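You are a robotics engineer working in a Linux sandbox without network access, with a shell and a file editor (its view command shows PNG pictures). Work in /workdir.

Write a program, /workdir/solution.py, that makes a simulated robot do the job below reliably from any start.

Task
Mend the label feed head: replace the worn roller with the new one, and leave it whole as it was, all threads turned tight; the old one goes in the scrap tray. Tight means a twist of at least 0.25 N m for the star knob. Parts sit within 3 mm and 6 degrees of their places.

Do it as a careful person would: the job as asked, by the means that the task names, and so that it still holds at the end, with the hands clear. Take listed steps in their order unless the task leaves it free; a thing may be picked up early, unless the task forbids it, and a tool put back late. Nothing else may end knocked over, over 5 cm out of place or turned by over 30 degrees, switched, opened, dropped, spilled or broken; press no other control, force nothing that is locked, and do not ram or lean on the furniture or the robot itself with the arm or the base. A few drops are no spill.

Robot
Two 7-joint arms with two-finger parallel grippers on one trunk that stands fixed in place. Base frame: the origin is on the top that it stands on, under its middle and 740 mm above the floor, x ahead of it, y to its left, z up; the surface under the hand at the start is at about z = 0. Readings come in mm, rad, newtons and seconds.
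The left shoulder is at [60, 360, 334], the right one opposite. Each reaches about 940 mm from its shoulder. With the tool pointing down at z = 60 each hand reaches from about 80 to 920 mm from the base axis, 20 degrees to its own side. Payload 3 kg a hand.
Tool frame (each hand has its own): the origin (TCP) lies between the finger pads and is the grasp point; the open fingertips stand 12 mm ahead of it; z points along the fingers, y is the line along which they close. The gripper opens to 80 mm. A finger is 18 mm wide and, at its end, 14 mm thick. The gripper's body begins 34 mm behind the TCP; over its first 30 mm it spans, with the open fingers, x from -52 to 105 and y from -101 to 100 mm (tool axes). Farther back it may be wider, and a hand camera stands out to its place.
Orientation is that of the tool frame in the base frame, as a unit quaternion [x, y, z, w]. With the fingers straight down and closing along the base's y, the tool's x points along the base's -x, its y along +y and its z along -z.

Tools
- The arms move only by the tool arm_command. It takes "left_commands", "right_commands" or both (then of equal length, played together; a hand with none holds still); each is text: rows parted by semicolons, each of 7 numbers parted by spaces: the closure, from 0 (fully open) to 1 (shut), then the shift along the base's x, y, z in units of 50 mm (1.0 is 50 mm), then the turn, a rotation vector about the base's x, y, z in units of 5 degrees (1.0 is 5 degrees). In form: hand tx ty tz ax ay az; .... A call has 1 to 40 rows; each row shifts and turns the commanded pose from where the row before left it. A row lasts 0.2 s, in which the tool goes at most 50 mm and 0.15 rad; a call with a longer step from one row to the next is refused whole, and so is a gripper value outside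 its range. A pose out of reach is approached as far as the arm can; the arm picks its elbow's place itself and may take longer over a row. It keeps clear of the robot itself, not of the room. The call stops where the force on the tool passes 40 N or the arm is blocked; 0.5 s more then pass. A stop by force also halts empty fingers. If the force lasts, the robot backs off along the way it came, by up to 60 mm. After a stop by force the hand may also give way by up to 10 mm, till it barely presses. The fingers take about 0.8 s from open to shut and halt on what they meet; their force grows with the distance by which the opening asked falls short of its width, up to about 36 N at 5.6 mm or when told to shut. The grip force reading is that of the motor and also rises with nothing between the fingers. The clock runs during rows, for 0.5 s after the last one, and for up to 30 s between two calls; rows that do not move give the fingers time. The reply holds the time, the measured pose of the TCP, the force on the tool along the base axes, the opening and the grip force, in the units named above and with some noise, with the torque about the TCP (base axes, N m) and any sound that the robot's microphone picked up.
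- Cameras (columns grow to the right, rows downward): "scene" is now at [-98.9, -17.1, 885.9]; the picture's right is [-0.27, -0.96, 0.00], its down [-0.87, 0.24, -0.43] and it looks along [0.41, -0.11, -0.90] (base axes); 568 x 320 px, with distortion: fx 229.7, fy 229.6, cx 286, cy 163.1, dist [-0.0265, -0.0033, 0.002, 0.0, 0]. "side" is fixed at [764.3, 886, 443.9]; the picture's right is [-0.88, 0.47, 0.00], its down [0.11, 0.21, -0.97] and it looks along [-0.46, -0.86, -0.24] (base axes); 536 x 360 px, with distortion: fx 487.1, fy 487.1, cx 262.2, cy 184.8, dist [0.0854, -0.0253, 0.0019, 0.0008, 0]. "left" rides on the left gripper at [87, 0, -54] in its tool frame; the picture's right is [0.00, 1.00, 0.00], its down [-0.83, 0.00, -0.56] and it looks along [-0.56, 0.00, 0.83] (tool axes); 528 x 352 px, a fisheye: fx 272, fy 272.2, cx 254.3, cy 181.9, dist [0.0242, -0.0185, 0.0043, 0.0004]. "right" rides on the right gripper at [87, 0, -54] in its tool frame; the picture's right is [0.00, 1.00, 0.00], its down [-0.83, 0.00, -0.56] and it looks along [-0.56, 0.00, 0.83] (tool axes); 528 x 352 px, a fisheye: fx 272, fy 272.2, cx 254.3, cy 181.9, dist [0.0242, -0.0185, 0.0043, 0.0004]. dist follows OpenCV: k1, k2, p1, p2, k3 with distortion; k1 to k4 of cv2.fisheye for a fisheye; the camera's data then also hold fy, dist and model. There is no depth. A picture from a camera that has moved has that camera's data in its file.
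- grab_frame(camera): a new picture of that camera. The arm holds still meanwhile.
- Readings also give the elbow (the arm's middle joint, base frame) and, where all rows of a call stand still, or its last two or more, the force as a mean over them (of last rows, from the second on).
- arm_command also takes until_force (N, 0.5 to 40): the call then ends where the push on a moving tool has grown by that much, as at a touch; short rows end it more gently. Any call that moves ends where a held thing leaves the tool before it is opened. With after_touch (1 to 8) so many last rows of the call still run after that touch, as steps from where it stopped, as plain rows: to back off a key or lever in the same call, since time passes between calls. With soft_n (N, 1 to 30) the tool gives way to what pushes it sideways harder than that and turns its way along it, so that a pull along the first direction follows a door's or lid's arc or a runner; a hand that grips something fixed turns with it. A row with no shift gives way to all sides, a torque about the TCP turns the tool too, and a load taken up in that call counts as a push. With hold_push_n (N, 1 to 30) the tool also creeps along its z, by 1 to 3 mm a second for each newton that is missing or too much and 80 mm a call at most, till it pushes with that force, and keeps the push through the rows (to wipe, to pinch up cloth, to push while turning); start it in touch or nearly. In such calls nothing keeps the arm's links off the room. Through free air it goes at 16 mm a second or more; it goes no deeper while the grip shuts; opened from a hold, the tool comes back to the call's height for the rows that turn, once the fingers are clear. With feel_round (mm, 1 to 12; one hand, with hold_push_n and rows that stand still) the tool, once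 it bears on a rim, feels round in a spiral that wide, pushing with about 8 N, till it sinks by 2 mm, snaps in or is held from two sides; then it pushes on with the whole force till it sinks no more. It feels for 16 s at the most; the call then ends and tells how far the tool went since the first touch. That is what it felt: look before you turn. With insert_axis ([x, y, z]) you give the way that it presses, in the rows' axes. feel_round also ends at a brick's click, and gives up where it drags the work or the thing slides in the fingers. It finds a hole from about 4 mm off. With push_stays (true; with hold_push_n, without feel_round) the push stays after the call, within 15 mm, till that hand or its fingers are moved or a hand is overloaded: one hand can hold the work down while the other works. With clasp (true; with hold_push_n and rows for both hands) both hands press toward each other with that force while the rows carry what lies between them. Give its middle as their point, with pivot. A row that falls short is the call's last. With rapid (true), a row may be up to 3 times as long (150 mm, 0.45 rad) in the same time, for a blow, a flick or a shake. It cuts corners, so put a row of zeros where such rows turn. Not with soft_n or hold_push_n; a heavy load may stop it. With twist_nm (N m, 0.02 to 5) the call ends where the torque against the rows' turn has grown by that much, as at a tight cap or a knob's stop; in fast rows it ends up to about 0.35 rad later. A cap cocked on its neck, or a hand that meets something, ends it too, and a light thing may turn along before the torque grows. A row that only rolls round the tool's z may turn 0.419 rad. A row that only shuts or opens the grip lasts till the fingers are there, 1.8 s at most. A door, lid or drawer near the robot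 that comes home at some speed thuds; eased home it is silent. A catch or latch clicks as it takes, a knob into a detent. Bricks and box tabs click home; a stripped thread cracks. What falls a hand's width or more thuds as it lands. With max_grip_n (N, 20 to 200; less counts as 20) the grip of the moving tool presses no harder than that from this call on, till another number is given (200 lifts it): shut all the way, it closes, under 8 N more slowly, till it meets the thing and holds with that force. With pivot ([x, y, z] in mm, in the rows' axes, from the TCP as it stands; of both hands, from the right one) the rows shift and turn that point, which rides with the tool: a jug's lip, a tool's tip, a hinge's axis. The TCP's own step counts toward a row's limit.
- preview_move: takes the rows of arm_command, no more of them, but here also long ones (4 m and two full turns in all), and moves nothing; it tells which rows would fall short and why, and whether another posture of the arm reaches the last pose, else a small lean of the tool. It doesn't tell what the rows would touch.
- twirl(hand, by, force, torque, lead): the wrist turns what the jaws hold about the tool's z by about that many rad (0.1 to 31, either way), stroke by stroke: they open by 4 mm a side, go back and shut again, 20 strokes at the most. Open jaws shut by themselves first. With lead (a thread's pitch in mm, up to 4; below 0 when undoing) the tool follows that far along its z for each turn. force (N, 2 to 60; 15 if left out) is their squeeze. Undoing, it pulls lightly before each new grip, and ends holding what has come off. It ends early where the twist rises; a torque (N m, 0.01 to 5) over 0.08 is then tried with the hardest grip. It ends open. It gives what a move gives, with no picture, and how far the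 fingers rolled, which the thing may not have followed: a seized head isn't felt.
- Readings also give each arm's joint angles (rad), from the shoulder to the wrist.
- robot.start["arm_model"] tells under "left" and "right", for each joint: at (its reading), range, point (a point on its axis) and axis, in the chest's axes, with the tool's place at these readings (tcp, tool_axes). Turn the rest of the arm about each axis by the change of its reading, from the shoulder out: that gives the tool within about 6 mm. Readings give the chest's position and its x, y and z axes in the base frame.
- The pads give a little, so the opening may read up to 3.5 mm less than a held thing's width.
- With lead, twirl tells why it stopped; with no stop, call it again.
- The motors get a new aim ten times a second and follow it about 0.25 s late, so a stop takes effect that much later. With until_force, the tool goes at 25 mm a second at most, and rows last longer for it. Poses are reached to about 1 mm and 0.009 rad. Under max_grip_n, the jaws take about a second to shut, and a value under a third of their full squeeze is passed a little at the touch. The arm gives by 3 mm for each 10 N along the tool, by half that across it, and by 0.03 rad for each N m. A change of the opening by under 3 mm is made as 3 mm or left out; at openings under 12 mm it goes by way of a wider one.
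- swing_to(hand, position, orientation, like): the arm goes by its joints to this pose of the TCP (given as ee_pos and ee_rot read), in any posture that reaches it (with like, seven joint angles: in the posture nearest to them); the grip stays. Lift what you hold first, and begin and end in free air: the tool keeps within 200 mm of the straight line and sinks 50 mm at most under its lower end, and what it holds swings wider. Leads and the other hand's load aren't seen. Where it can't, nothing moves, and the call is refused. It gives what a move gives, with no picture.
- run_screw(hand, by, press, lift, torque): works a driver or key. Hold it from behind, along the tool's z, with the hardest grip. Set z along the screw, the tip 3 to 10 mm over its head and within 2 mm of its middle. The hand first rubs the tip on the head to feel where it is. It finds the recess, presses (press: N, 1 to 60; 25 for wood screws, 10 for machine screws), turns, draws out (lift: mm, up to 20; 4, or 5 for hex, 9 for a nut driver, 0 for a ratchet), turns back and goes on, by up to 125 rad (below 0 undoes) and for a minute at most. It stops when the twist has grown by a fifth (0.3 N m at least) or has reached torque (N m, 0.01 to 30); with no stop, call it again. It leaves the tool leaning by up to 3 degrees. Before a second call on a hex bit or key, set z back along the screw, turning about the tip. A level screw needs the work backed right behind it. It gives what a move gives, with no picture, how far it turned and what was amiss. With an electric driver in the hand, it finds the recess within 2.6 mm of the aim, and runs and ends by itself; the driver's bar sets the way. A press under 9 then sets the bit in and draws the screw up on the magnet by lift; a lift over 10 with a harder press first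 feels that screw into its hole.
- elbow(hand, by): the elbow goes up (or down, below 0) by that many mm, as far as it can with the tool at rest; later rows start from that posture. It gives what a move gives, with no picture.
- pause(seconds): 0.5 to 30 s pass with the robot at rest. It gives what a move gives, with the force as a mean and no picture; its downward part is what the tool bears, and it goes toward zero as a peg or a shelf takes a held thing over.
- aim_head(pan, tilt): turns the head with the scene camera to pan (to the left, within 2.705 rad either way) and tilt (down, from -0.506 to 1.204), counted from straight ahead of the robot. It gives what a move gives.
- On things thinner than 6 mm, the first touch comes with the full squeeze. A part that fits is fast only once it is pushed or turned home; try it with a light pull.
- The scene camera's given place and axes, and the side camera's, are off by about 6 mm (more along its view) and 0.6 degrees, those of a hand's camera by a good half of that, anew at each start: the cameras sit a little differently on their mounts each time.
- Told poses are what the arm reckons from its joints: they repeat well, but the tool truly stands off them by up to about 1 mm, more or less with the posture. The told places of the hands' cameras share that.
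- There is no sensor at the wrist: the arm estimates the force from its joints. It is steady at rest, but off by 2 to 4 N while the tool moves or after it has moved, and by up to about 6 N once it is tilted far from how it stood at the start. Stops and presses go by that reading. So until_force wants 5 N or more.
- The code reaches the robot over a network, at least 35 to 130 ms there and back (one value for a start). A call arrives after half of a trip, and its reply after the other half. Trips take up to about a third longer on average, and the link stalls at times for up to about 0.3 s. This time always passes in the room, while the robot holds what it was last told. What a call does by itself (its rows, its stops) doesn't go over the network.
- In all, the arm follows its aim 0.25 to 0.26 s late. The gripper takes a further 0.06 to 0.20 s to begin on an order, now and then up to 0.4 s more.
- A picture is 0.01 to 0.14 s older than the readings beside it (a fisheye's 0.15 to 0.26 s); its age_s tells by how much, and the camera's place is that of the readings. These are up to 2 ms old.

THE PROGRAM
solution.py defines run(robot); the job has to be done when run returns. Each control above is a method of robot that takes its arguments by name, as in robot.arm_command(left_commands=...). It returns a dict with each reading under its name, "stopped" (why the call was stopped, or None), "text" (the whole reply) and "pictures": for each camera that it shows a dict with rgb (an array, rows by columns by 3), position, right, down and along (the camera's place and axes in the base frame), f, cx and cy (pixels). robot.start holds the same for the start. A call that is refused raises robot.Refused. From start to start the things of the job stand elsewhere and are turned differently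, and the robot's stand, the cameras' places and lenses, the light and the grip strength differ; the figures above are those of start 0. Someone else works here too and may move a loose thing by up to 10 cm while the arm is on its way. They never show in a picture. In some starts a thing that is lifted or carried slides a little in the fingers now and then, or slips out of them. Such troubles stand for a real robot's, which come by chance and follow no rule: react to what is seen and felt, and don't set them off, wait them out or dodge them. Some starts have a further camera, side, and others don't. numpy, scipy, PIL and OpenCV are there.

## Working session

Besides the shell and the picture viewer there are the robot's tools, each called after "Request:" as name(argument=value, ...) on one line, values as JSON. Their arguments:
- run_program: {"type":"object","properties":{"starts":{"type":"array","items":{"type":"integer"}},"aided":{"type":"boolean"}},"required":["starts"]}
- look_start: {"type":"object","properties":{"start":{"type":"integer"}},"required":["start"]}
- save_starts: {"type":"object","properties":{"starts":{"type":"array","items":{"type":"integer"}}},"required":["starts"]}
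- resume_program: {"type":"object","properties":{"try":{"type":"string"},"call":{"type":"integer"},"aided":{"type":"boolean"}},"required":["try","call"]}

Start 0 reads:
time_s: 0.0
left_ee_pos: [484.6, -24.1, 390.0]
left_ee_rot: [0.0, 1.0, 0.0, 0.0]
left_wrist_force: [0.0, 0.0, 0.0]
left_moment: [0.0, 0.0, 0.0]
left_gripper_width: 79.9
left_grasp_force: 0.1
left_joint angles: [0.649, 0.04, 0.087, 1.869, -0.003, 1.234, 0.738]
left_elbow: [130.9, 296.9, 646.0]
right_ee_pos: [411.5, -403.1, 380.5]
right_ee_rot: [0.0, 1.0, 0.0, 0.001]
right_wrist_force: [0.0, 0.0, 0.0]
right_moment: [0.0, 0.0, 0.0]
right_gripper_width: 79.9
right_grasp_force: 0.1
right_joint angles: [-0.098, -0.646, -0.021, 2.552, -0.014, 1.232, -0.108]
right_elbow: [-63.8, -350.0, 636.0]
chest position: [-0.1, -0.1, 334.2]
chest axes: [[1.0, 0.0, 0.0], [0.0, 1.0, 0.0], [0.0, 0.0, 1.0]]
head pan, tilt: [-0.272, 1.131]
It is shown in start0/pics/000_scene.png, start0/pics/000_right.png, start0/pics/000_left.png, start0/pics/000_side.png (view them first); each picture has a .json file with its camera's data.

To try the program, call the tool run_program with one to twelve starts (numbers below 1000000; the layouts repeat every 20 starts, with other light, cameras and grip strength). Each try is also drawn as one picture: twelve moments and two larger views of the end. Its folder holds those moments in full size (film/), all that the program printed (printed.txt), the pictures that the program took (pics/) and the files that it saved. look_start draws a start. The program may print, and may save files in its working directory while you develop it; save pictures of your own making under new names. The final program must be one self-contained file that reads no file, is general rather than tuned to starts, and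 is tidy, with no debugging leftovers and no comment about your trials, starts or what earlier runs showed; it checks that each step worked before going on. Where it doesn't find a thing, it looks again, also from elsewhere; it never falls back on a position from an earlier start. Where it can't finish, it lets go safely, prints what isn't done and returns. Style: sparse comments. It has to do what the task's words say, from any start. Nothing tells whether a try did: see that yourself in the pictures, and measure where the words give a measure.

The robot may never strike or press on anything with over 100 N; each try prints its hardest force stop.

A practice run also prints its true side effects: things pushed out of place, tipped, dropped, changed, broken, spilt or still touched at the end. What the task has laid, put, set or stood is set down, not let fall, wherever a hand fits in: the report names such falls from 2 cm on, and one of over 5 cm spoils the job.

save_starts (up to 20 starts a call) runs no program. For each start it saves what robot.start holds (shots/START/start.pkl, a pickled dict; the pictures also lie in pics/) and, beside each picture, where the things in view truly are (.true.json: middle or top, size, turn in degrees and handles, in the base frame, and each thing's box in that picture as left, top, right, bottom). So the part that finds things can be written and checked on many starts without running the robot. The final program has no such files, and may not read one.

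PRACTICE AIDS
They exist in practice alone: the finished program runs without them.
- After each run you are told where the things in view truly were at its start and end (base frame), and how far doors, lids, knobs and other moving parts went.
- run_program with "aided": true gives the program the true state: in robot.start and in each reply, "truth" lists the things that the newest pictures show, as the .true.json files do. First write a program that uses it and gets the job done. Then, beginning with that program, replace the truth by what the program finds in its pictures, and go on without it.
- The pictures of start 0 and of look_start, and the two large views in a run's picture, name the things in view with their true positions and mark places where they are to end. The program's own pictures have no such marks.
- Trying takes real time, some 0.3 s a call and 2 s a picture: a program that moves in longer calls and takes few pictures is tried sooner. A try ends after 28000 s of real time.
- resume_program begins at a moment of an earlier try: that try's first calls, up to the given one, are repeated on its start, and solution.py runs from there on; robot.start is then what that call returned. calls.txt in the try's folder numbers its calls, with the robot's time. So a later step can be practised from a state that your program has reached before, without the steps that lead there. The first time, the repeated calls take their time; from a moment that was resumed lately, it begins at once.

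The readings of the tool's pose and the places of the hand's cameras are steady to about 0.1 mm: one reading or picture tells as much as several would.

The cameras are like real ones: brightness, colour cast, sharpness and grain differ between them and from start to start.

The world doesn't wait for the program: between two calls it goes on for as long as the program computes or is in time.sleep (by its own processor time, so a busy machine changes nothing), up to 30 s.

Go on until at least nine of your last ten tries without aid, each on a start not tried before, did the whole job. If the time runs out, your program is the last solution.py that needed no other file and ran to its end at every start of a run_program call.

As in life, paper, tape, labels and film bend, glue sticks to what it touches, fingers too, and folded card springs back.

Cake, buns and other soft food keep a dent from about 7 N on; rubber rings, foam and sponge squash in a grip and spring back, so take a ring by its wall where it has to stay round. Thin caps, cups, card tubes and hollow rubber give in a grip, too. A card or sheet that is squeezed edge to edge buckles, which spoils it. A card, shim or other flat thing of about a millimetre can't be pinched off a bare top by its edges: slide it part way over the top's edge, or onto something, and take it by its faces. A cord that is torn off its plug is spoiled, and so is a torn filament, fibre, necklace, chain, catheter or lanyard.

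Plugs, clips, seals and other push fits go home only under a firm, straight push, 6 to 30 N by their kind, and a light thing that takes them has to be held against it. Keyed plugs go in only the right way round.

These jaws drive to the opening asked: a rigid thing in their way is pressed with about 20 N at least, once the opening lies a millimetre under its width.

```bash
cd /workdir; ls -laR . | head -50; for f in start0/pics/*.json; do echo $f; cat $f; echo; done; nproc; free -g; python3 -c "import numpy, scipy, cv2, sys; print(sys.version, numpy.__version__, scipy.__version__, cv2.__version__)"
```

```text
.:
total 16
drwxr-xr-x  4 agent agent 4096 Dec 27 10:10 .
drwxr-xr-x 22 root  root  4096 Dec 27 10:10 ..
drwxr-xr-x  2 agent agent 4096 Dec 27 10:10 pics
drwxr-xr-x  3 agent agent 4096 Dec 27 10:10 start0

./pics:
total 8
drwxr-xr-x 2 agent agent 4096 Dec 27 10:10 .
drwxr-xr-x 4 agent agent 4096 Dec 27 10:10 ..

./start0:
total 12
drwxr-xr-x 3 agent agent 4096 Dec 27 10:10 .
drwxr-xr-x 4 agent agent 4096 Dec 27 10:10 ..
drwxr-xr-x 2 agent agent 4096 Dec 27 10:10 pics

./start0/pics:
total 988
drwxr-xr-x 2 agent agent   4096 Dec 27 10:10 .
drwxr-xr-x 3 agent agent   4096 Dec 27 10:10 ..
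-rw-r--r-- 1 agent agent    267 Jan  1  1970 000_left.json
-rw-r--r-- 1 agent agent 234957 Jan  1  1970 000_left.png
-rw-r--r-- 1 agent agent    271 Jan  1  1970 000_right.json
-rw-r--r-- 1 agent agent 260609 Jan  1  1970 000_right.png
-rw-r--r-- 1 agent agent    271 Jan  1  1970 000_scene.json
-rw-r--r-- 1 agent agent 215486 Jan  1  1970 000_scene.png
-rw-r--r-- 1 agent agent    273 Jan  1  1970 000_side.json
-rw-r--r-- 1 agent agent 268856 Jan  1  1970 000_side.png
start0/pics/000_left.json
{"position": [397.9, -24.2, 443.6], "right": [-0.0011, 1.0, 0.001], "down": [0.8263, 0.0004, 0.5633], "along": [0.5633, 0.0015, -0.8263], "f": 272.0, "cx": 254.3, "cy": 181.9, "fy": 272.2, "dist": [0.0242, -0.0185, 0.0043, 0.0004], "model": "fisheye", "age_s": 0.243}
start0/pics/000_right.json
{"position": [324.4, -403.6, 434.2], "right": [-0.0004, 1.0, -0.0004], "down": [0.8251, 0.0005, 0.5649], "along": [0.5649, -0.0001, -0.8251], "f": 272.0, "cx": 254.3, "cy": 181.9, "fy": 272.2, "dist": [0.0242, -0.0185, 0.0043, 0.0004], "model": "fisheye", "age_s": 0.221}
start0/pics/000_scene.json
{"position": [-98.9, -17.1, 885.9], "right": [-0.2688, -0.9632, 0.0], "down": [-0.8713, 0.2431, -0.4264], "along": [0.4107, -0.1146, -0.9045], "f": 229.7, "cx": 286.0, "cy": 163.1, "fy": 229.6, "dist": [-0.0265, -0.0033, 0.002, 0.0, 0], "model": "radial", "age_s": 0.053}
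start0/pics/000_side.json
{"position": [764.3, 886.0, 443.9], "right": [-0.8816, 0.4721, 0.0], "down": [0.1115, 0.2081, -0.9717], "along": [-0.4587, -0.8566, -0.2361], "f": 487.1, "cx": 262.2, "cy": 184.8, "fy": 487.1, "dist": [0.0854, -0.0253, 0.0019, 0.0008, 0], "model": "radial", "age_s": 0.107}
2
               total        used        free      shared  buff/cache   available
Mem:               3           0           3           0           0           3
Swap:              0           0           0
3.13.15 (main, Aug  5 2026, 12:25:43) [GCC 15.3.0] 2.3.5 1.16.1 4.12.0
```

View /workdir/start0/pics/000_scene.png

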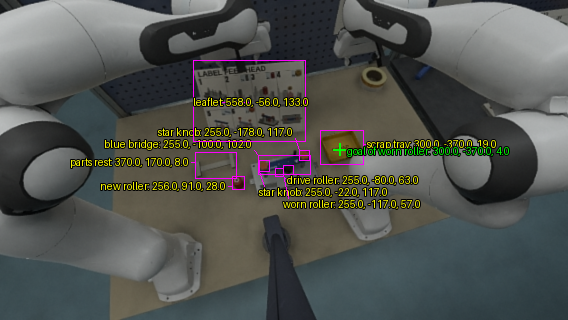

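View /workdir/start0/pics/000_right.png

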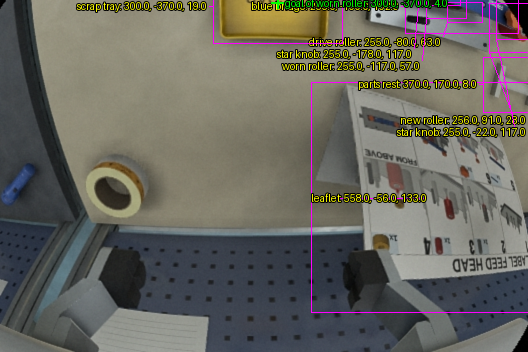

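View /workdir/start0/pics/000_left.png

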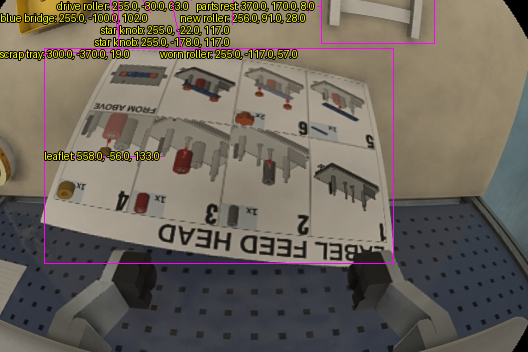

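View /workdir/start0/pics/000_side.png

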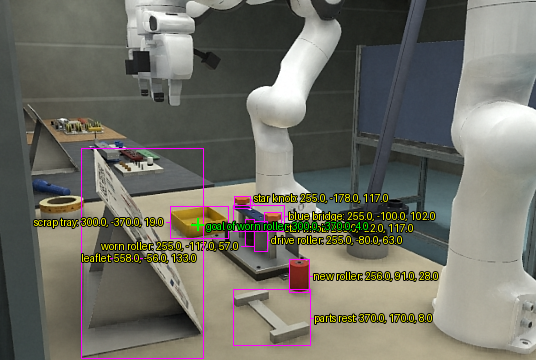

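Request:
save_starts(starts=[0,1,2,3,4,5,6,7,8,9,10,11,12,13,14,15,16,17,18,19])

```text
shots/0: start.pkl, pics/000_scene.true.json, pics/000_right.true.json, pics/000_left.true.json, pics/000_side.true.json
shots/1: start.pkl, pics/000_scene.true.json, pics/000_right.true.json, pics/000_left.true.json, pics/000_side.true.json
shots/2: start.pkl, pics/000_scene.true.json, pics/000_right.true.json, pics/000_left.true.json, pics/000_side.true.json
shots/3: start.pkl, pics/000_scene.true.json, pics/000_right.true.json, pics/000_left.true.json, pics/000_side.true.json
shots/4: start.pkl, pics/000_scene.true.json, pics/000_right.true.json, pics/000_left.true.json, pics/000_side.true.json
shots/5: start.pkl, pics/000_scene.true.json, pics/000_right.true.json, pics/000_left.true.json, pics/000_side.true.json
shots/6: start.pkl, pics/000_scene.true.json, pics/000_right.true.json, pics/000_left.true.json, pics/000_side.true.json
shots/7: start.pkl, pics/000_scene.true.json, pics/000_right.true.json, pics/000_left.true.json, pics/000_side.true.json
shots/8: start.pkl, pics/000_scene.true.json, pics/000_right.true.json, pics/000_left.true.json, pics/000_side.true.json
shots/9: start.pkl, pics/000_scene.true.json, pics/000_right.true.json, pics/000_left.true.json, pics/000_side.true.json
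shots/10: start.pkl, pics/000_scene.true.json, pics/000_right.true.json, pics/000_left.true.json, pics/000_side.true.json
shots/11: start.pkl, pics/000_scene.true.json, pics/000_right.true.json, pics/000_left.true.json, pics/000_side.true.json
shots/12: start.pkl, pics/000_scene.true.json, pics/000_right.true.json, pics/000_left.true.json, pics/000_side.true.json
shots/13: start.pkl, pics/000_scene.true.json, pics/000_right.true.json, pics/000_left.true.json, pics/000_side.true.json
shots/14: start.pkl, pics/000_scene.true.json, pics/000_right.true.json, pics/000_left.true.json, pics/000_side.true.json
shots/15: start.pkl, pics/000_scene.true.json, pics/000_right.true.json, pics/000_left.true.json, pics/000_side.true.json
shots/16: start.pkl, pics/000_scene.true.json, pics/000_right.true.json, pics/000_left.true.json, pics/000_side.true.json
shots/17: start.pkl, pics/000_scene.true.json, pics/000_right.true.json, pics/000_left.true.json, pics/000_side.true.json
shots/18: start.pkl, pics/000_scene.true.json, pics/000_right.true.json, pics/000_left.true.json, pics/000_side.true.json
shots/19: start.pkl, pics/000_scene.true.json, pics/000_right.true.json, pics/000_left.true.json, pics/000_side.true.json
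```

```bash
cd /workdir; ls shots/0 shots/0/pics; cat shots/0/pics/000_scene.true.json; echo; python3 -c "
import pickle
s=pickle.load(open('shots/0/start.pkl','rb'))
for k,v in s.items():
    if k=='pictures':
        for c,p in v.items(): print(c,{a:(b if a!='rgb' else b.shape) for a,b in p.items()})
    else: print(k,':',v)
"
```

```text
shots/0:
pics
start.pkl

shots/0/pics:
000_left.json
000_left.png
000_left.true.json
000_right.json
000_right.png
000_right.true.json
000_scene.json
000_scene.png
000_scene.true.json
000_side.json
000_side.png
000_side.true.json
{"time_s": 0.0, "things": [{"name": "drive roller", "centre": [255.0, -80.0, 63.0], "size": [32.0, 32.0, 68.0], "yaw": -90.0, "tilt": 0, "foot_top_z": [29.0, 97.0], "box": [275, 168, 283, 176]}, {"name": "new roller", "centre": [256.0, 91.0, 28.0], "size": [40.0, 40.0, 56.0], "yaw": 152.0, "tilt": 0, "foot_top_z": [0.0, 56.0], "box": [232, 176, 244, 189]}, {"name": "blue bridge", "centre": [255.0, -100.0, 102.0], "size": [196.0, 32.0, 8.0], "yaw": -90.0, "tilt": 0, "foot_top_z": [98.0, 106.0], "box": [258, 155, 310, 174]}, {"name": "star knob", "centre": [255.0, -22.0, 117.0], "size": [37.0, 32.0, 23.0], "yaw": -90.0, "tilt": 0, "foot_top_z": [106.0, 129.0], "box": [259, 160, 269, 171]}, {"name": "star knob", "centre": [255.0, -178.0, 117.0], "size": [37.0, 32.0, 23.0], "yaw": -90.0, "tilt": 0, "foot_top_z": [106.0, 129.0], "box": [299, 150, 309, 160]}, {"name": "worn roller", "centre": [255.0, -117.0, 57.0], "size": [40.0, 40.0, 56.0], "yaw": -90.0, "tilt": 0, "foot_top_z": [29.0, 85.0], "box": [283, 165, 293, 174]}, {"name": "scrap tray", "top": [300.0, -370.0, 4.0], "size": [144.0, 114.0], "yaw": -90.0}, {"name": "leaflet", "centre": [558.0, -56.0, 133.0], "size": [420.0, 193.0, 265.0], "yaw": -99.0, "tilt":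 0, "foot_top_z": [0.0, 265.0], "box": [193, 60, 305, 141]}, {"name": "scrap tray", "centre": [300.0, -370.0, 19.0], "size": [150.0, 120.0, 38.0], "yaw": -90.0, "tilt": 0, "foot_top_z": [0.0, 38.0], "box": [320, 130, 363, 164]}, {"name": "parts rest", "centre": [370.0, 170.0, 8.0], "size": [160.0, 70.0, 16.0], "yaw": -90.0, "tilt": 0, "foot_top_z": [0.0, 16.0], "box": [195, 152, 236, 178]}]}
stopped : None
text : time_s: 0.0
left_ee_pos: [484.6, -24.1, 390.0]
left_ee_rot: [0.0, 1.0, 0.0, 0.0]
left_wrist_force: [0.0, 0.0, 0.0]
left_moment: [0.0, 0.0, 0.0]
left_gripper_width: 79.9
left_grasp_force: 0.1
left_joint angles: [0.649, 0.04, 0.087, 1.869, -0.003, 1.234, 0.738]
left_elbow: [130.9, 296.9, 646.0]
right_ee_pos: [411.5, -403.1, 380.5]
right_ee_rot: [0.0, 1.0, 0.0, 0.001]
right_wrist_force: [0.0, 0.0, 0.0]
right_moment: [0.0, 0.0, 0.0]
right_gripper_width: 79.9
right_grasp_force: 0.1
right_joint angles: [-0.098, -0.646, -0.021, 2.552, -0.014, 1.232, -0.108]
right_elbow: [-63.8, -350.0, 636.0]
chest position: [-0.1, -0.1, 334.2]
chest axes: [[1.0, 0.0, 0.0], [0.0, 1.0, 0.0], [0.0, 0.0, 1.0]]
head pan, tilt: [-0.272, 1.131]
time_s : 0.0
left_ee_pos : [484.6, -24.1, 390.0]
left_ee_rot : [0.0, 1.0, 0.0, 0.0]
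left_wrist_force : [0.0, 0.0, 0.0]
left_moment : [0.0, 0.0, 0.0]
left_gripper_width : 79.9
left_grasp_force : 0.1
left_joint angles : [0.649, 0.04, 0.087, 1.869, -0.003, 1.234, 0.738]
left_elbow : [130.9, 296.9, 646.0]
right_ee_pos : [411.5, -403.1, 380.5]
right_ee_rot : [0.0, 1.0, 0.0, 0.001]
right_wrist_force : [0.0, 0.0, 0.0]
right_moment : [0.0, 0.0, 0.0]
right_gripper_width : 79.9
right_grasp_force : 0.1
right_joint angles : [-0.098, -0.646, -0.021, 2.552, -0.014, 1.232, -0.108]
right_elbow : [-63.8, -350.0, 636.0]
chest position : [-0.1, -0.1, 334.2]
chest axes : [[1.0, 0.0, 0.0], [0.0, 1.0, 0.0], [0.0, 0.0, 1.0]]
head pan, tilt : [-0.272, 1.131]
scene {'position': array([-98.9, -17.1, 885.9]), 'right': array([-0.2688, -0.9632,  0.    ]), 'down': array([-0.8713,  0.2431, -0.4264]), 'along': array([ 0.4107, -0.1146, -0.9045]), 'f': 229.7, 'cx': 286.0, 'cy': 163.1, 'fy': 229.6, 'dist': array([-0.0265, -0.0033,  0.002 ,  0.    ,  0.    ]), 'model': 'radial', 'age_s': 0.053, 'rgb': (320, 568, 3)}
right {'position': array([ 324.4, -403.6,  434.2]), 'right': array([-4.e-04,  1.e+00, -4.e-04]), 'down': array([8.251e-01, 5.000e-04, 5.649e-01]), 'along': array([ 5.649e-01, -1.000e-04, -8.251e-01]), 'f': 272.0, 'cx': 254.3, 'cy': 181.9, 'fy': 272.2, 'dist': array([ 0.0242, -0.0185,  0.0043,  0.0004]), 'model': 'fisheye', 'age_s': 0.221, 'rgb': (352, 528, 3)}
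left {'position': array([397.9, -24.2, 443.6]), 'right': array([-0.0011,  1.    ,  0.001 ]), 'down': array([8.263e-01, 4.000e-04, 5.633e-01]), 'along': array([ 0.5633,  0.0015, -0.8263]), 'f': 272.0, 'cx': 254.3, 'cy': 181.9, 'fy': 272.2, 'dist': array([ 0.0242, -0.0185,  0.0043,  0.0004]), 'model': 'fisheye', 'age_s': 0.243, 'rgb': (352, 528, 3)}
side {'position': array([764.3, 886. , 443.9]), 'right': array([-0.8816,  0.4721,  0.    ]), 'down': array([ 0.1115,  0.2081, -0.9717]), 'along': array([-0.4587, -0.8566, -0.2361]), 'f': 487.1, 'cx': 262.2, 'cy': 184.8, 'fy': 487.1, 'dist': array([ 0.0854, -0.0253,  0.0019,  0.0008,  0.    ]), 'model': 'radial', 'age_s': 0.107, 'rgb': (360, 536, 3)}
arm_model : {'left': {'at': [0.64926, 0.04032, 0.08762, 1.86855, -0.00419, 1.23342, 0.73827], 'range': [[-2.86234, 2.86234], [-1.72788, 1.72788], [-2.86234, 2.86234], [0.10472, 3.03687], [-2.86234, 2.86234], [-0.57596, 3.12414], [-3.64774, 2.07694]], 'point': [[60.0, 360.0, 0.0], [60.0, 360.0, 0.0], [70.1, 352.3, 315.8], [131.2, 296.9, 312.5], [419.6, 34.9, 263.1], [419.6, 34.9, 263.1], [484.7, -24.2, 156.0]], 'axis': [[0.0, 0.0, -1.0], [0.6046, 0.7965, 0.0], [-0.032, 0.0243, -0.9992], [0.672, 0.7406, -0.0035], [-0.6979, 0.6349, 0.3314], [0.673, 0.7396, 0.0004], [0.0, -0.0006, 1.0]], 'slides': [False, False, False, False, False, False, False], 'tcp': [484.7, -24.2, 56.0], 'tool_axes': [[-1.0, 0.0001, 0.0], [0.0001, 1.0, 0.0006], [0.0, 0.0006, -1.0]]}, 'right': {'at': [-0.09774, -0.6449, -0.02077, 2.55202, -0.01379, 1.2322, -0.10908], 'range': [[-2.86234, 2.86234], [-1.72788, 1.72788], [-2.86234, 2.86234], [0.10472, 3.03687], [-2.86234, 2.86234], [-0.57596, 3.12414], [-3.64774, 2.07694]], 'point': [[60.0, -360.0, 0.0], [60.0, -360.0, 0.0], [-129.1, -341.5, 252.6], [-63.6, -349.6, 302.1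], [323.6, -393.4, 253.3], [323.6, -393.4, 253.3], [411.3, -403.1, 146.5]], 'axis': [[0.0, 0.0, 1.0], [0.0975, 0.9952, 0.0], [-0.5983, 0.0586, 0.7991], [0.114, 0.9934, 0.0125], [0.9383, -0.1035, -0.3301], [0.1094, 0.994, -0.0006], [0.0021, -0.0008, -1.0]], 'slides': [False, False, False, False, False, False, False], 'tcp': [411.5, -403.2, 46.5], 'tool_axes': [[-1.0, 0.0006, -0.0021], [0.0006, 1.0, -0.0008], [0.0021, -0.0008, -1.0]]}}
```

```bash
cd /workdir; python3 -c "
import pickle,json,glob
for i in range(20):
    s=pickle.load(open(f'shots/{i}/start.pkl','rb'))
    print('==',i,s['left_ee_pos'],s['right_ee_pos'],s['chest position'],s['head pan, tilt'],list(s['pictures']), s['pictures']['scene']['position'])
    seen={}
    for f in glob.glob(f'shots/{i}/pics/*.true.json'):
        for t in json.load(open(f))['things']:
            k=(t['name'],tuple(t.get('centre',t.get('top'))))
            seen[k]=t
    for k in sorted(seen):
        t=seen[k]
        if 'centre' in t: print('   ',t['name'],t['centre'],t['size'],t['yaw'])
"
```

```text
== 0 [484.6, -24.1, 390.0] [411.5, -403.1, 380.5] [-0.1, -0.1, 334.2] [-0.272, 1.131] ['scene', 'right', 'left', 'side'] [-98.9 -17.1 885.9]
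    blue bridge [255.0, -100.0, 102.0] [196.0, 32.0, 8.0] -90.0
    drive roller [255.0, -80.0, 63.0] [32.0, 32.0, 68.0] -90.0
    leaflet [558.0, -56.0, 133.0] [420.0, 193.0, 265.0] -99.0
    new roller [256.0, 91.0, 28.0] [40.0, 40.0, 56.0] 152.0
    parts rest [370.0, 170.0, 8.0] [160.0, 70.0, 16.0] -90.0
    scrap tray [300.0, -370.0, 19.0] [150.0, 120.0, 38.0] -90.0
    star knob [255.0, -178.0, 117.0] [37.0, 32.0, 23.0] -90.0
    star knob [255.0, -22.0, 117.0] [37.0, 32.0, 23.0] -90.0
    worn roller [255.0, -117.0, 57.0] [40.0, 40.0, 56.0] -90.0
== 1 [558.0, -53.6, 314.7] [288.5, -430.8, 390.3] [0.0, -0.0, 333.9] [-0.548, 1.121] ['scene', 'right', 'left', 'side'] [-105.2  -33.5  886.6]
    blue bridge [255.0, -200.0, 102.0] [196.0, 32.0, 8.0] -90.0
    brass collar [255.0, -217.0, 91.0] [24.0, 24.0, 12.0] -90.0
    drive roller [255.0, -180.0, 63.0] [32.0, 32.0, 68.0] -90.0
    leaflet [568.0, -270.0, 133.0] [420.0, 193.0, 265.0] -101.0
    new roller [218.0, -14.0, 28.0] [40.0, 40.0, 56.0] 167.0
    parts rest [370.0, 70.0, 8.0] [160.0, 70.0, 16.0] -90.0
    scrap tray [300.0, -470.0, 19.0] [150.0, 120.0, 38.0] -90.0
    star knob [255.0, -278.0, 117.0] [37.0, 32.0, 23.0] -90.0
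    star knob [255.0, -122.0, 117.0] [37.0, 32.0, 23.0] -90.0
    worn roller [255.0, -217.0, 57.0] [40.0, 40.0, 56.0] -90.0
== 2 [484.1, -34.1, 339.2] [363.4, -483.6, 374.6] [0.1, -0.1, 333.9] [-0.59, 1.157] ['scene', 'right', 'left', 'side'] [-108.9  -34.2  884.4]
    blue bridge [255.0, -200.0, 102.0] [196.0, 32.0, 8.0] -90.0
    drive roller [255.0, -180.0, 63.0] [32.0, 32.0, 68.0] -90.0
    leaflet [554.0, -216.0, 133.0] [420.0, 193.0, 265.0] -82.0
    new roller [83.0, -100.0, 28.0] [40.0, 40.0, 56.0] 92.0
    parts rest [370.0, 70.0, 8.0] [160.0, 70.0, 16.0] -90.0
    scrap tray [300.0, -470.0, 19.0] [150.0, 120.0, 38.0] -90.0
    star knob [255.0, -278.0, 117.0] [37.0, 32.0, 23.0] -90.0
    star knob [255.0, -122.0, 117.0] [37.0, 32.0, 23.0] -90.0
    worn roller [255.0, -217.0, 57.0] [40.0, 40.0, 56.0] -90.0
== 3 [571.2, -12.5, 410.4] [352.6, -377.1, 363.1] [0.0, 0.0, 334.0] [-0.648, 1.164] ['scene', 'right', 'left', 'side'] [-111.5  -36.7  883.9]
    blue bridge [255.0, -150.0, 102.0] [196.0, 32.0, 8.0] -90.0
    brass collar [255.0, -167.0, 91.0] [24.0, 24.0, 12.0] -90.0
    drive roller [255.0, -130.0, 63.0] [32.0, 32.0, 68.0] -90.0
    leaflet [582.0, -150.0, 133.0] [420.0, 193.0, 265.0] -98.0
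    new roller [217.0, 48.0, 28.0] [40.0, 40.0, 56.0] -165.0
    scrap tray [300.0, -420.0, 19.0] [150.0, 120.0, 38.0] -90.0
    star knob [255.0, -228.0, 117.0] [37.0, 32.0, 23.0] -90.0
    star knob [255.0, -72.0, 117.0] [37.0, 32.0, 23.0] -90.0
    worn roller [255.0, -167.0, 57.0] [40.0, 40.0, 56.0] -90.0
== 4 [477.2, 307.5, 332.9] [560.1, -90.6, 368.3] [0.2, -0.1, 334.0] [0.162, 1.171] ['scene', 'right', 'left', 'side'] [-100.4    9.7  883.4]
    blue bridge [255.0, 100.0, 102.0] [196.0, 32.0, 8.0] -90.0
    brass collar [255.0, 83.0, 91.0] [24.0, 24.0, 12.0] -90.0
    drive roller [255.0, 120.0, 63.0] [32.0, 32.0, 68.0] -90.0
    leaflet [574.0, 61.0, 133.0] [420.0, 193.0, 265.0] -79.0
    new roller [156.0, 190.0, 28.0] [40.0, 40.0, 56.0] 155.0
    parts rest [370.0, 370.0, 8.0] [160.0, 70.0, 16.0] -90.0
    scrap tray [300.0, -170.0, 19.0] [150.0, 120.0, 38.0] -90.0
    star knob [255.0, 22.0, 117.0] [37.0, 32.0, 23.0] -90.0
    star knob [255.0, 178.0, 117.0] [37.0, 32.0, 23.0] -90.0
    worn roller [255.0, 83.0, 57.0] [40.0, 40.0, 56.0] -90.0
== 5 [592.3, -39.8, 399.4] [301.2, -418.1, 404.4] [0.1, 0.1, 334.0] [-0.377, 1.126] ['scene', 'right', 'left', 'side'] [-100.6  -23.4  886.3]
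    blue bridge [305.0, -200.0, 102.0] [196.0, 32.0, 8.0] -90.0
    brass collar [305.0, -217.0, 91.0] [24.0, 24.0, 12.0] -90.0
    drive roller [305.0, -180.0, 63.0] [32.0, 32.0, 68.0] -90.0
    leaflet [640.0, -165.0, 133.0] [420.0, 193.0, 265.0] -91.0
    new roller [177.0, 28.0, 28.0] [40.0, 40.0, 56.0] -85.0
    parts rest [420.0, 70.0, 8.0] [160.0, 70.0, 16.0] -90.0
    scrap tray [350.0, -470.0, 19.0] [150.0, 120.0, 38.0] -90.0
    star knob [305.0, -278.0, 117.0] [37.0, 32.0, 23.0] -90.0
    star knob [305.0, -122.0, 117.0] [37.0, 32.0, 23.0] -90.0
    worn roller [305.0, -217.0, 57.0] [40.0, 40.0, 56.0] -90.0
== 6 [595.6, -56.8, 308.5] [401.8, -499.9, 402.4] [-0.2, 0.2, 333.9] [-0.557, 1.091] ['scene', 'right', 'left', 'side'] [-103.6  -35.1  888.5]
    blue bridge [305.0, -200.0, 102.0] [196.0, 32.0, 8.0] -90.0
    brass collar [305.0, -217.0, 91.0] [24.0, 24.0, 12.0] -90.0
    drive roller [305.0, -180.0, 63.0] [32.0, 32.0, 68.0] -90.0
    leaflet [597.0, -274.0, 133.0] [420.0, 193.0, 265.0] -76.0
    new roller [315.0, 17.0, 28.0] [40.0, 40.0, 56.0] -69.0
    parts rest [420.0, 70.0, 8.0] [160.0, 70.0, 16.0] -90.0
    scrap tray [350.0, -470.0, 19.0] [150.0, 120.0, 38.0] -90.0
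    star knob [305.0, -278.0, 117.0] [37.0, 32.0, 23.0] -90.0
    star knob [305.0, -122.0, 117.0] [37.0, 32.0, 23.0] -90.0
    worn roller [305.0, -217.0, 57.0] [40.0, 40.0, 56.0] -90.0
== 7 [607.1, 262.1, 376.3] [592.4, -154.4, 314.8] [-0.0, -0.1, 334.1] [-0.072, 1.147] ['scene', 'right', 'left', 'side'] [-97.9  -4.4 884.9]
    blue bridge [305.0, 50.0, 102.0] [196.0, 32.0, 8.0] -90.0
    drive roller [305.0, 70.0, 63.0] [32.0, 32.0, 68.0] -90.0
    leaflet [552.0, -77.0, 133.0] [420.0, 193.0, 265.0] -92.0
    new roller [213.0, 274.0, 28.0] [40.0, 40.0, 56.0] 16.0
    parts rest [420.0, 320.0, 8.0] [160.0, 70.0, 16.0] -90.0
    scrap tray [350.0, -220.0, 19.0] [150.0, 120.0, 38.0] -90.0
    star knob [305.0, -28.0, 117.0] [37.0, 32.0, 23.0] -90.0
    star knob [305.0, 128.0, 117.0] [37.0, 32.0, 23.0] -90.0
    worn roller [305.0, 33.0, 57.0] [40.0, 40.0, 56.0] -90.0
== 8 [424.3, 375.7, 377.4] [542.2, -121.7, 323.1] [0.0, -0.1, 334.0] [-0.072, 1.201] ['scene', 'right', 'left', 'side'] [-102.2   -4.1  881.7]
    blue bridge [255.0, 100.0, 102.0] [196.0, 32.0, 8.0] -90.0
    drive roller [255.0, 120.0, 63.0] [32.0, 32.0, 68.0] -90.0
    leaflet [551.0, 101.0, 133.0] [420.0, 193.0, 265.0] -97.0
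    new roller [112.0, 153.0, 28.0] [40.0, 40.0, 56.0] 16.0
    parts rest [370.0, 370.0, 8.0] [160.0, 70.0, 16.0] -90.0
    scrap tray [300.0, -170.0, 19.0] [150.0, 120.0, 38.0] -90.0
    star knob [255.0, 22.0, 117.0] [37.0, 32.0, 23.0] -90.0
    star knob [255.0, 178.0, 117.0] [37.0, 32.0, 23.0] -90.0
    worn roller [255.0, 83.0, 57.0] [40.0, 40.0, 56.0] -90.0
== 9 [545.5, 401.0, 388.7] [539.4, -103.0, 386.3] [-0.0, 0.0, 334.1] [0.192, 1.058] ['scene', 'right', 'left', 'side'] [-92.4  13.1 890.7]
    blue bridge [255.0, 100.0, 102.0] [196.0, 32.0, 8.0] -90.0
    brass collar [255.0, 83.0, 91.0] [24.0, 24.0, 12.0] -90.0
    drive roller [255.0, 120.0, 63.0] [32.0, 32.0, 68.0] -90.0
    leaflet [561.0, 98.0, 133.0] [420.0, 193.0, 265.0] -93.0
    new roller [405.0, 200.0, 28.0] [40.0, 40.0, 56.0] 91.0
    parts rest [370.0, 370.0, 8.0] [160.0, 70.0, 16.0] -90.0
    star knob [255.0, 22.0, 117.0] [37.0, 32.0, 23.0] -90.0
    star knob [255.0, 178.0, 117.0] [37.0, 32.0, 23.0] -90.0
    worn roller [255.0, 83.0, 57.0] [40.0, 40.0, 56.0] -90.0
== 10 [424.2, 360.7, 371.3] [480.5, -67.9, 383.4] [0.0, 0.0, 333.9] [0.045, 1.213] ['scene', 'right', 'left', 'side'] [-103.1    2.6  881. ]
    blue bridge [255.0, 100.0, 102.0] [196.0, 32.0, 8.0] -90.0
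    drive roller [255.0, 120.0, 63.0] [32.0, 32.0, 68.0] -90.0
    leaflet [553.0, 219.0, 133.0] [420.0, 193.0, 265.0] -85.0
    new roller [112.0, 202.0, 28.0] [40.0, 40.0, 56.0] 79.0
    parts rest [370.0, 370.0, 8.0] [160.0, 70.0, 16.0] -90.0
    scrap tray [300.0, -170.0, 19.0] [150.0, 120.0, 38.0] -90.0
    star knob [255.0, 22.0, 117.0] [37.0, 32.0, 23.0] -90.0
    star knob [255.0, 178.0, 117.0] [37.0, 32.0, 23.0] -90.0
    worn roller [255.0, 83.0, 57.0] [40.0, 40.0, 56.0] -90.0
== 11 [557.2, -56.3, 318.7] [350.2, -470.3, 330.1] [0.0, 0.1, 334.1] [-0.368, 1.084] ['scene', 'right', 'left', 'side'] [-97.6 -24.1 889. ]
    blue bridge [255.0, -200.0, 102.0] [196.0, 32.0, 8.0] -90.0
    brass collar [255.0, -217.0, 91.0] [24.0, 24.0, 12.0] -90.0
    drive roller [255.0, -180.0, 63.0] [32.0, 32.0, 68.0] -90.0
    leaflet [565.0, -212.0, 133.0] [420.0, 193.0, 265.0] -97.0
    new roller [104.0, -73.0, 28.0] [40.0, 40.0, 56.0] 104.0
    parts rest [370.0, 70.0, 8.0] [160.0, 70.0, 16.0] -90.0
    scrap tray [300.0, -470.0, 19.0] [150.0, 120.0, 38.0] -90.0
    star knob [255.0, -278.0, 117.0] [37.0, 32.0, 23.0] -90.0
    star knob [255.0, -122.0, 117.0] [37.0, 32.0, 23.0] -90.0
    worn roller [255.0, -217.0, 57.0] [40.0, 40.0, 56.0] -90.0
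== 12 [456.4, 275.1, 318.5] [596.7, -157.3, 372.1] [0.1, 0.1, 334.0] [-0.159, 1.168] ['scene', 'right', 'left', 'side'] [-100.2   -9.7  883.6]
    blue bridge [305.0, 50.0, 102.0] [196.0, 32.0, 8.0] -90.0
    brass collar [305.0, 33.0, 91.0] [24.0, 24.0, 12.0] -90.0
    drive roller [305.0, 70.0, 63.0] [32.0, 32.0, 68.0] -90.0
    leaflet [631.0, -18.0, 133.0] [420.0, 193.0, 265.0] -91.0
    new roller [157.0, 209.0, 28.0] [40.0, 40.0, 56.0] 47.0
    parts rest [420.0, 320.0, 8.0] [160.0, 70.0, 16.0] -90.0
    scrap tray [350.0, -220.0, 19.0] [150.0, 120.0, 38.0] -90.0
    star knob [305.0, -28.0, 117.0] [37.0, 32.0, 23.0] -90.0
    star knob [305.0, 128.0, 117.0] [37.0, 32.0, 23.0] -90.0
    worn roller [305.0, 33.0, 57.0] [40.0, 40.0, 56.0] -90.0
== 13 [455.9, 364.1, 329.7] [530.4, -39.7, 365.3] [-0.1, -0.0, 333.9] [0.192, 1.035] ['scene', 'right', 'left', 'side'] [-90.8  13.4 892.4]
    blue bridge [255.0, 100.0, 102.0] [196.0, 32.0, 8.0] -90.0
    brass collar [255.0, 83.0, 91.0] [24.0, 24.0, 12.0] -90.0
    drive roller [255.0, 120.0, 63.0] [32.0, 32.0, 68.0] -90.0
    leaflet [521.0, -31.0, 133.0] [420.0, 193.0, 265.0] -100.0
    new roller [150.0, 161.0, 28.0] [40.0, 40.0, 56.0] -85.0
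    parts rest [370.0, 370.0, 8.0] [160.0, 70.0, 16.0] -90.0
    scrap tray [300.0, -170.0, 19.0] [150.0, 120.0, 38.0] -90.0
    star knob [255.0, 22.0, 117.0] [37.0, 32.0, 23.0] -90.0
    star knob [255.0, 178.0, 117.0] [37.0, 32.0, 23.0] -90.0
    worn roller [255.0, 83.0, 57.0] [40.0, 40.0, 56.0] -90.0
== 14 [466.9, 309.1, 314.6] [663.1, -121.3, 399.0] [0.0, 0.0, 333.8] [0.244, 1.182] ['scene', 'right', 'left', 'side'] [-102.3   14.4  882.8]
    blue bridge [255.0, 100.0, 102.0] [196.0, 32.0, 8.0] -90.0
    drive roller [255.0, 120.0, 63.0] [32.0, 32.0, 68.0] -90.0
    leaflet [561.0, 127.0, 133.0] [420.0, 193.0, 265.0] -81.0
    new roller [164.0, 81.0, 28.0] [40.0, 40.0, 56.0] 147.0
    parts rest [370.0, 370.0, 8.0] [160.0, 70.0, 16.0] -90.0
    star knob [255.0, 22.0, 117.0] [37.0, 32.0, 23.0] -90.0
    star knob [255.0, 178.0, 117.0] [37.0, 32.0, 23.0] -90.0
    worn roller [255.0, 83.0, 57.0] [40.0, 40.0, 56.0] -90.0
== 15 [548.8, -110.9, 309.3] [452.5, -496.6, 309.8] [-0.1, 0.0, 334.0] [-0.393, 1.117] ['scene', 'right', 'left', 'side'] [-100.4  -24.6  886.8]
    blue bridge [305.0, -250.0, 102.0] [196.0, 32.0, 8.0] -90.0
    brass collar [305.0, -267.0, 91.0] [24.0, 24.0, 12.0] -90.0
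    drive roller [305.0, -230.0, 63.0] [32.0, 32.0, 68.0] -90.0
    leaflet [670.0, -201.0, 133.0] [420.0, 193.0, 265.0] -91.0
    new roller [238.0, 76.0, 28.0] [40.0, 40.0, 56.0] 16.0
    parts rest [420.0, 20.0, 8.0] [160.0, 70.0, 16.0] -90.0
    scrap tray [350.0, -520.0, 19.0] [150.0, 120.0, 38.0] -90.0
    star knob [305.0, -328.0, 117.0] [37.0, 32.0, 23.0] -90.0
    star knob [305.0, -172.0, 117.0] [37.0, 32.0, 23.0] -90.0
    worn roller [305.0, -267.0, 57.0] [40.0, 40.0, 56.0] -90.0
== 16 [485.2, -1.6, 356.0] [444.1, -491.3, 368.3] [-0.1, -0.1, 334.1] [-0.592, 1.147] ['scene', 'right', 'left', 'side'] [-108.3  -34.8  884.9]
    blue bridge [305.0, -150.0, 102.0] [196.0, 32.0, 8.0] -90.0
    brass collar [305.0, -167.0, 91.0] [24.0, 24.0, 12.0] -90.0
    drive roller [305.0, -130.0, 63.0] [32.0, 32.0, 68.0] -90.0
    leaflet [620.0, -81.0, 133.0] [420.0, 193.0, 265.0] -80.0
    new roller [173.0, 24.0, 28.0] [40.0, 40.0, 56.0] -84.0
    parts rest [420.0, 120.0, 8.0] [160.0, 70.0, 16.0] -90.0
    scrap tray [350.0, -420.0, 19.0] [150.0, 120.0, 38.0] -90.0
    star knob [305.0, -228.0, 117.0] [37.0, 32.0, 23.0] -90.0
    star knob [305.0, -72.0, 117.0] [37.0, 32.0, 23.0] -90.0
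    worn roller [305.0, -167.0, 57.0] [40.0, 40.0, 56.0] -90.0
== 17 [529.0, 413.0, 315.4] [531.4, -73.8, 387.4] [0.1, -0.1, 334.0] [0.099, 1.178] ['scene', 'right', 'left', 'side'] [-100.5    5.9  883. ]
    blue bridge [255.0, 100.0, 102.0] [196.0, 32.0, 8.0] -90.0
    brass collar [255.0, 83.0, 91.0] [24.0, 24.0, 12.0] -90.0
    drive roller [255.0, 120.0, 63.0] [32.0, 32.0, 68.0] -90.0
    leaflet [606.0, 112.0, 133.0] [420.0, 193.0, 265.0] -90.0
    new roller [164.0, 186.0, 28.0] [40.0, 40.0, 56.0] -100.0
    parts rest [370.0, 370.0, 8.0] [160.0, 70.0, 16.0] -90.0
    star knob [255.0, 22.0, 117.0] [37.0, 32.0, 23.0] -90.0
    star knob [255.0, 178.0, 117.0] [37.0, 32.0, 23.0] -90.0
    worn roller [255.0, 83.0, 57.0] [40.0, 40.0, 56.0] -90.0
== 18 [468.4, 403.7, 367.0] [558.3, -42.7, 363.7] [0.0, -0.1, 334.0] [0.133, 1.229] ['scene', 'right', 'left', 'side'] [-104.8    7.4  880.1]
    blue bridge [255.0, 100.0, 102.0] [196.0, 32.0, 8.0] -90.0
    drive roller [255.0, 120.0, 63.0] [32.0, 32.0, 68.0] -90.0
    leaflet [593.0, 89.0, 133.0] [420.0, 193.0, 265.0] -89.0
    new roller [56.0, 233.0, 28.0] [40.0, 40.0, 56.0] -44.0
    parts rest [370.0, 370.0, 8.0] [160.0, 70.0, 16.0] -90.0
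    star knob [255.0, 22.0, 117.0] [37.0, 32.0, 23.0] -90.0
    star knob [255.0, 178.0, 117.0] [37.0, 32.0, 23.0] -90.0
    worn roller [255.0, 83.0, 57.0] [40.0, 40.0, 56.0] -90.0
== 19 [419.2, 379.6, 406.9] [534.9, -112.6, 379.3] [0.0, 0.0, 334.1] [-0.052, 1.138] ['scene', 'right', 'left', 'side'] [-97.2  -3.4 885.5]
    blue bridge [255.0, 100.0, 102.0] [196.0, 32.0, 8.0] -90.0
    brass collar [255.0, 83.0, 91.0] [24.0, 24.0, 12.0] -90.0
    drive roller [255.0, 120.0, 63.0] [32.0, 32.0, 68.0] -90.0
    leaflet [580.0, 14.0, 133.0] [420.0, 193.0, 265.0] -99.0
    new roller [342.0, 176.0, 28.0] [40.0, 40.0, 56.0] -137.0
    parts rest [370.0, 370.0, 8.0] [160.0, 70.0, 16.0] -90.0
    scrap tray [300.0, -170.0, 19.0] [150.0, 120.0, 38.0] -90.0
    star knob [255.0, 22.0, 117.0] [37.0, 32.0, 23.0] -90.0
    star knob [255.0, 178.0, 117.0] [37.0, 32.0, 23.0] -90.0
    worn roller [255.0, 83.0, 57.0] [40.0, 40.0, 56.0] -90.0
```

```bash
cd /workdir; mkdir -p tmp; python3 -c "
import pickle,numpy as np,cv2
ims=[pickle.load(open(f'shots/{i}/start.pkl','rb'))['pictures']['scene']['rgb'] for i in range(20)]
print([im.shape for im in ims])
for k in range(0,20,9):
    t=[cv2.resize(im,(568,320)) for im in ims[k:k+9]]
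    while len(t)<9:t.append(np.zeros_like(t[0]))
    cv2.imwrite(f'tmp/scenes{k}.png',np.vstack([np.hstack(t[j:j+3]) for j in (0,3,6)])[...,::-1])
"
```

```text
[(320, 568, 3), (320, 568, 3), (320, 568, 3), (320, 568, 3), (320, 568, 3), (320, 568, 3), (320, 568, 3), (320, 568, 3), (320, 568, 3), (320, 568, 3), (320, 568, 3), (320, 568, 3), (320, 568, 3), (320, 568, 3), (320, 568, 3), (320, 568, 3), (320, 568, 3), (320, 568, 3), (320, 568, 3), (320, 568, 3)]
```

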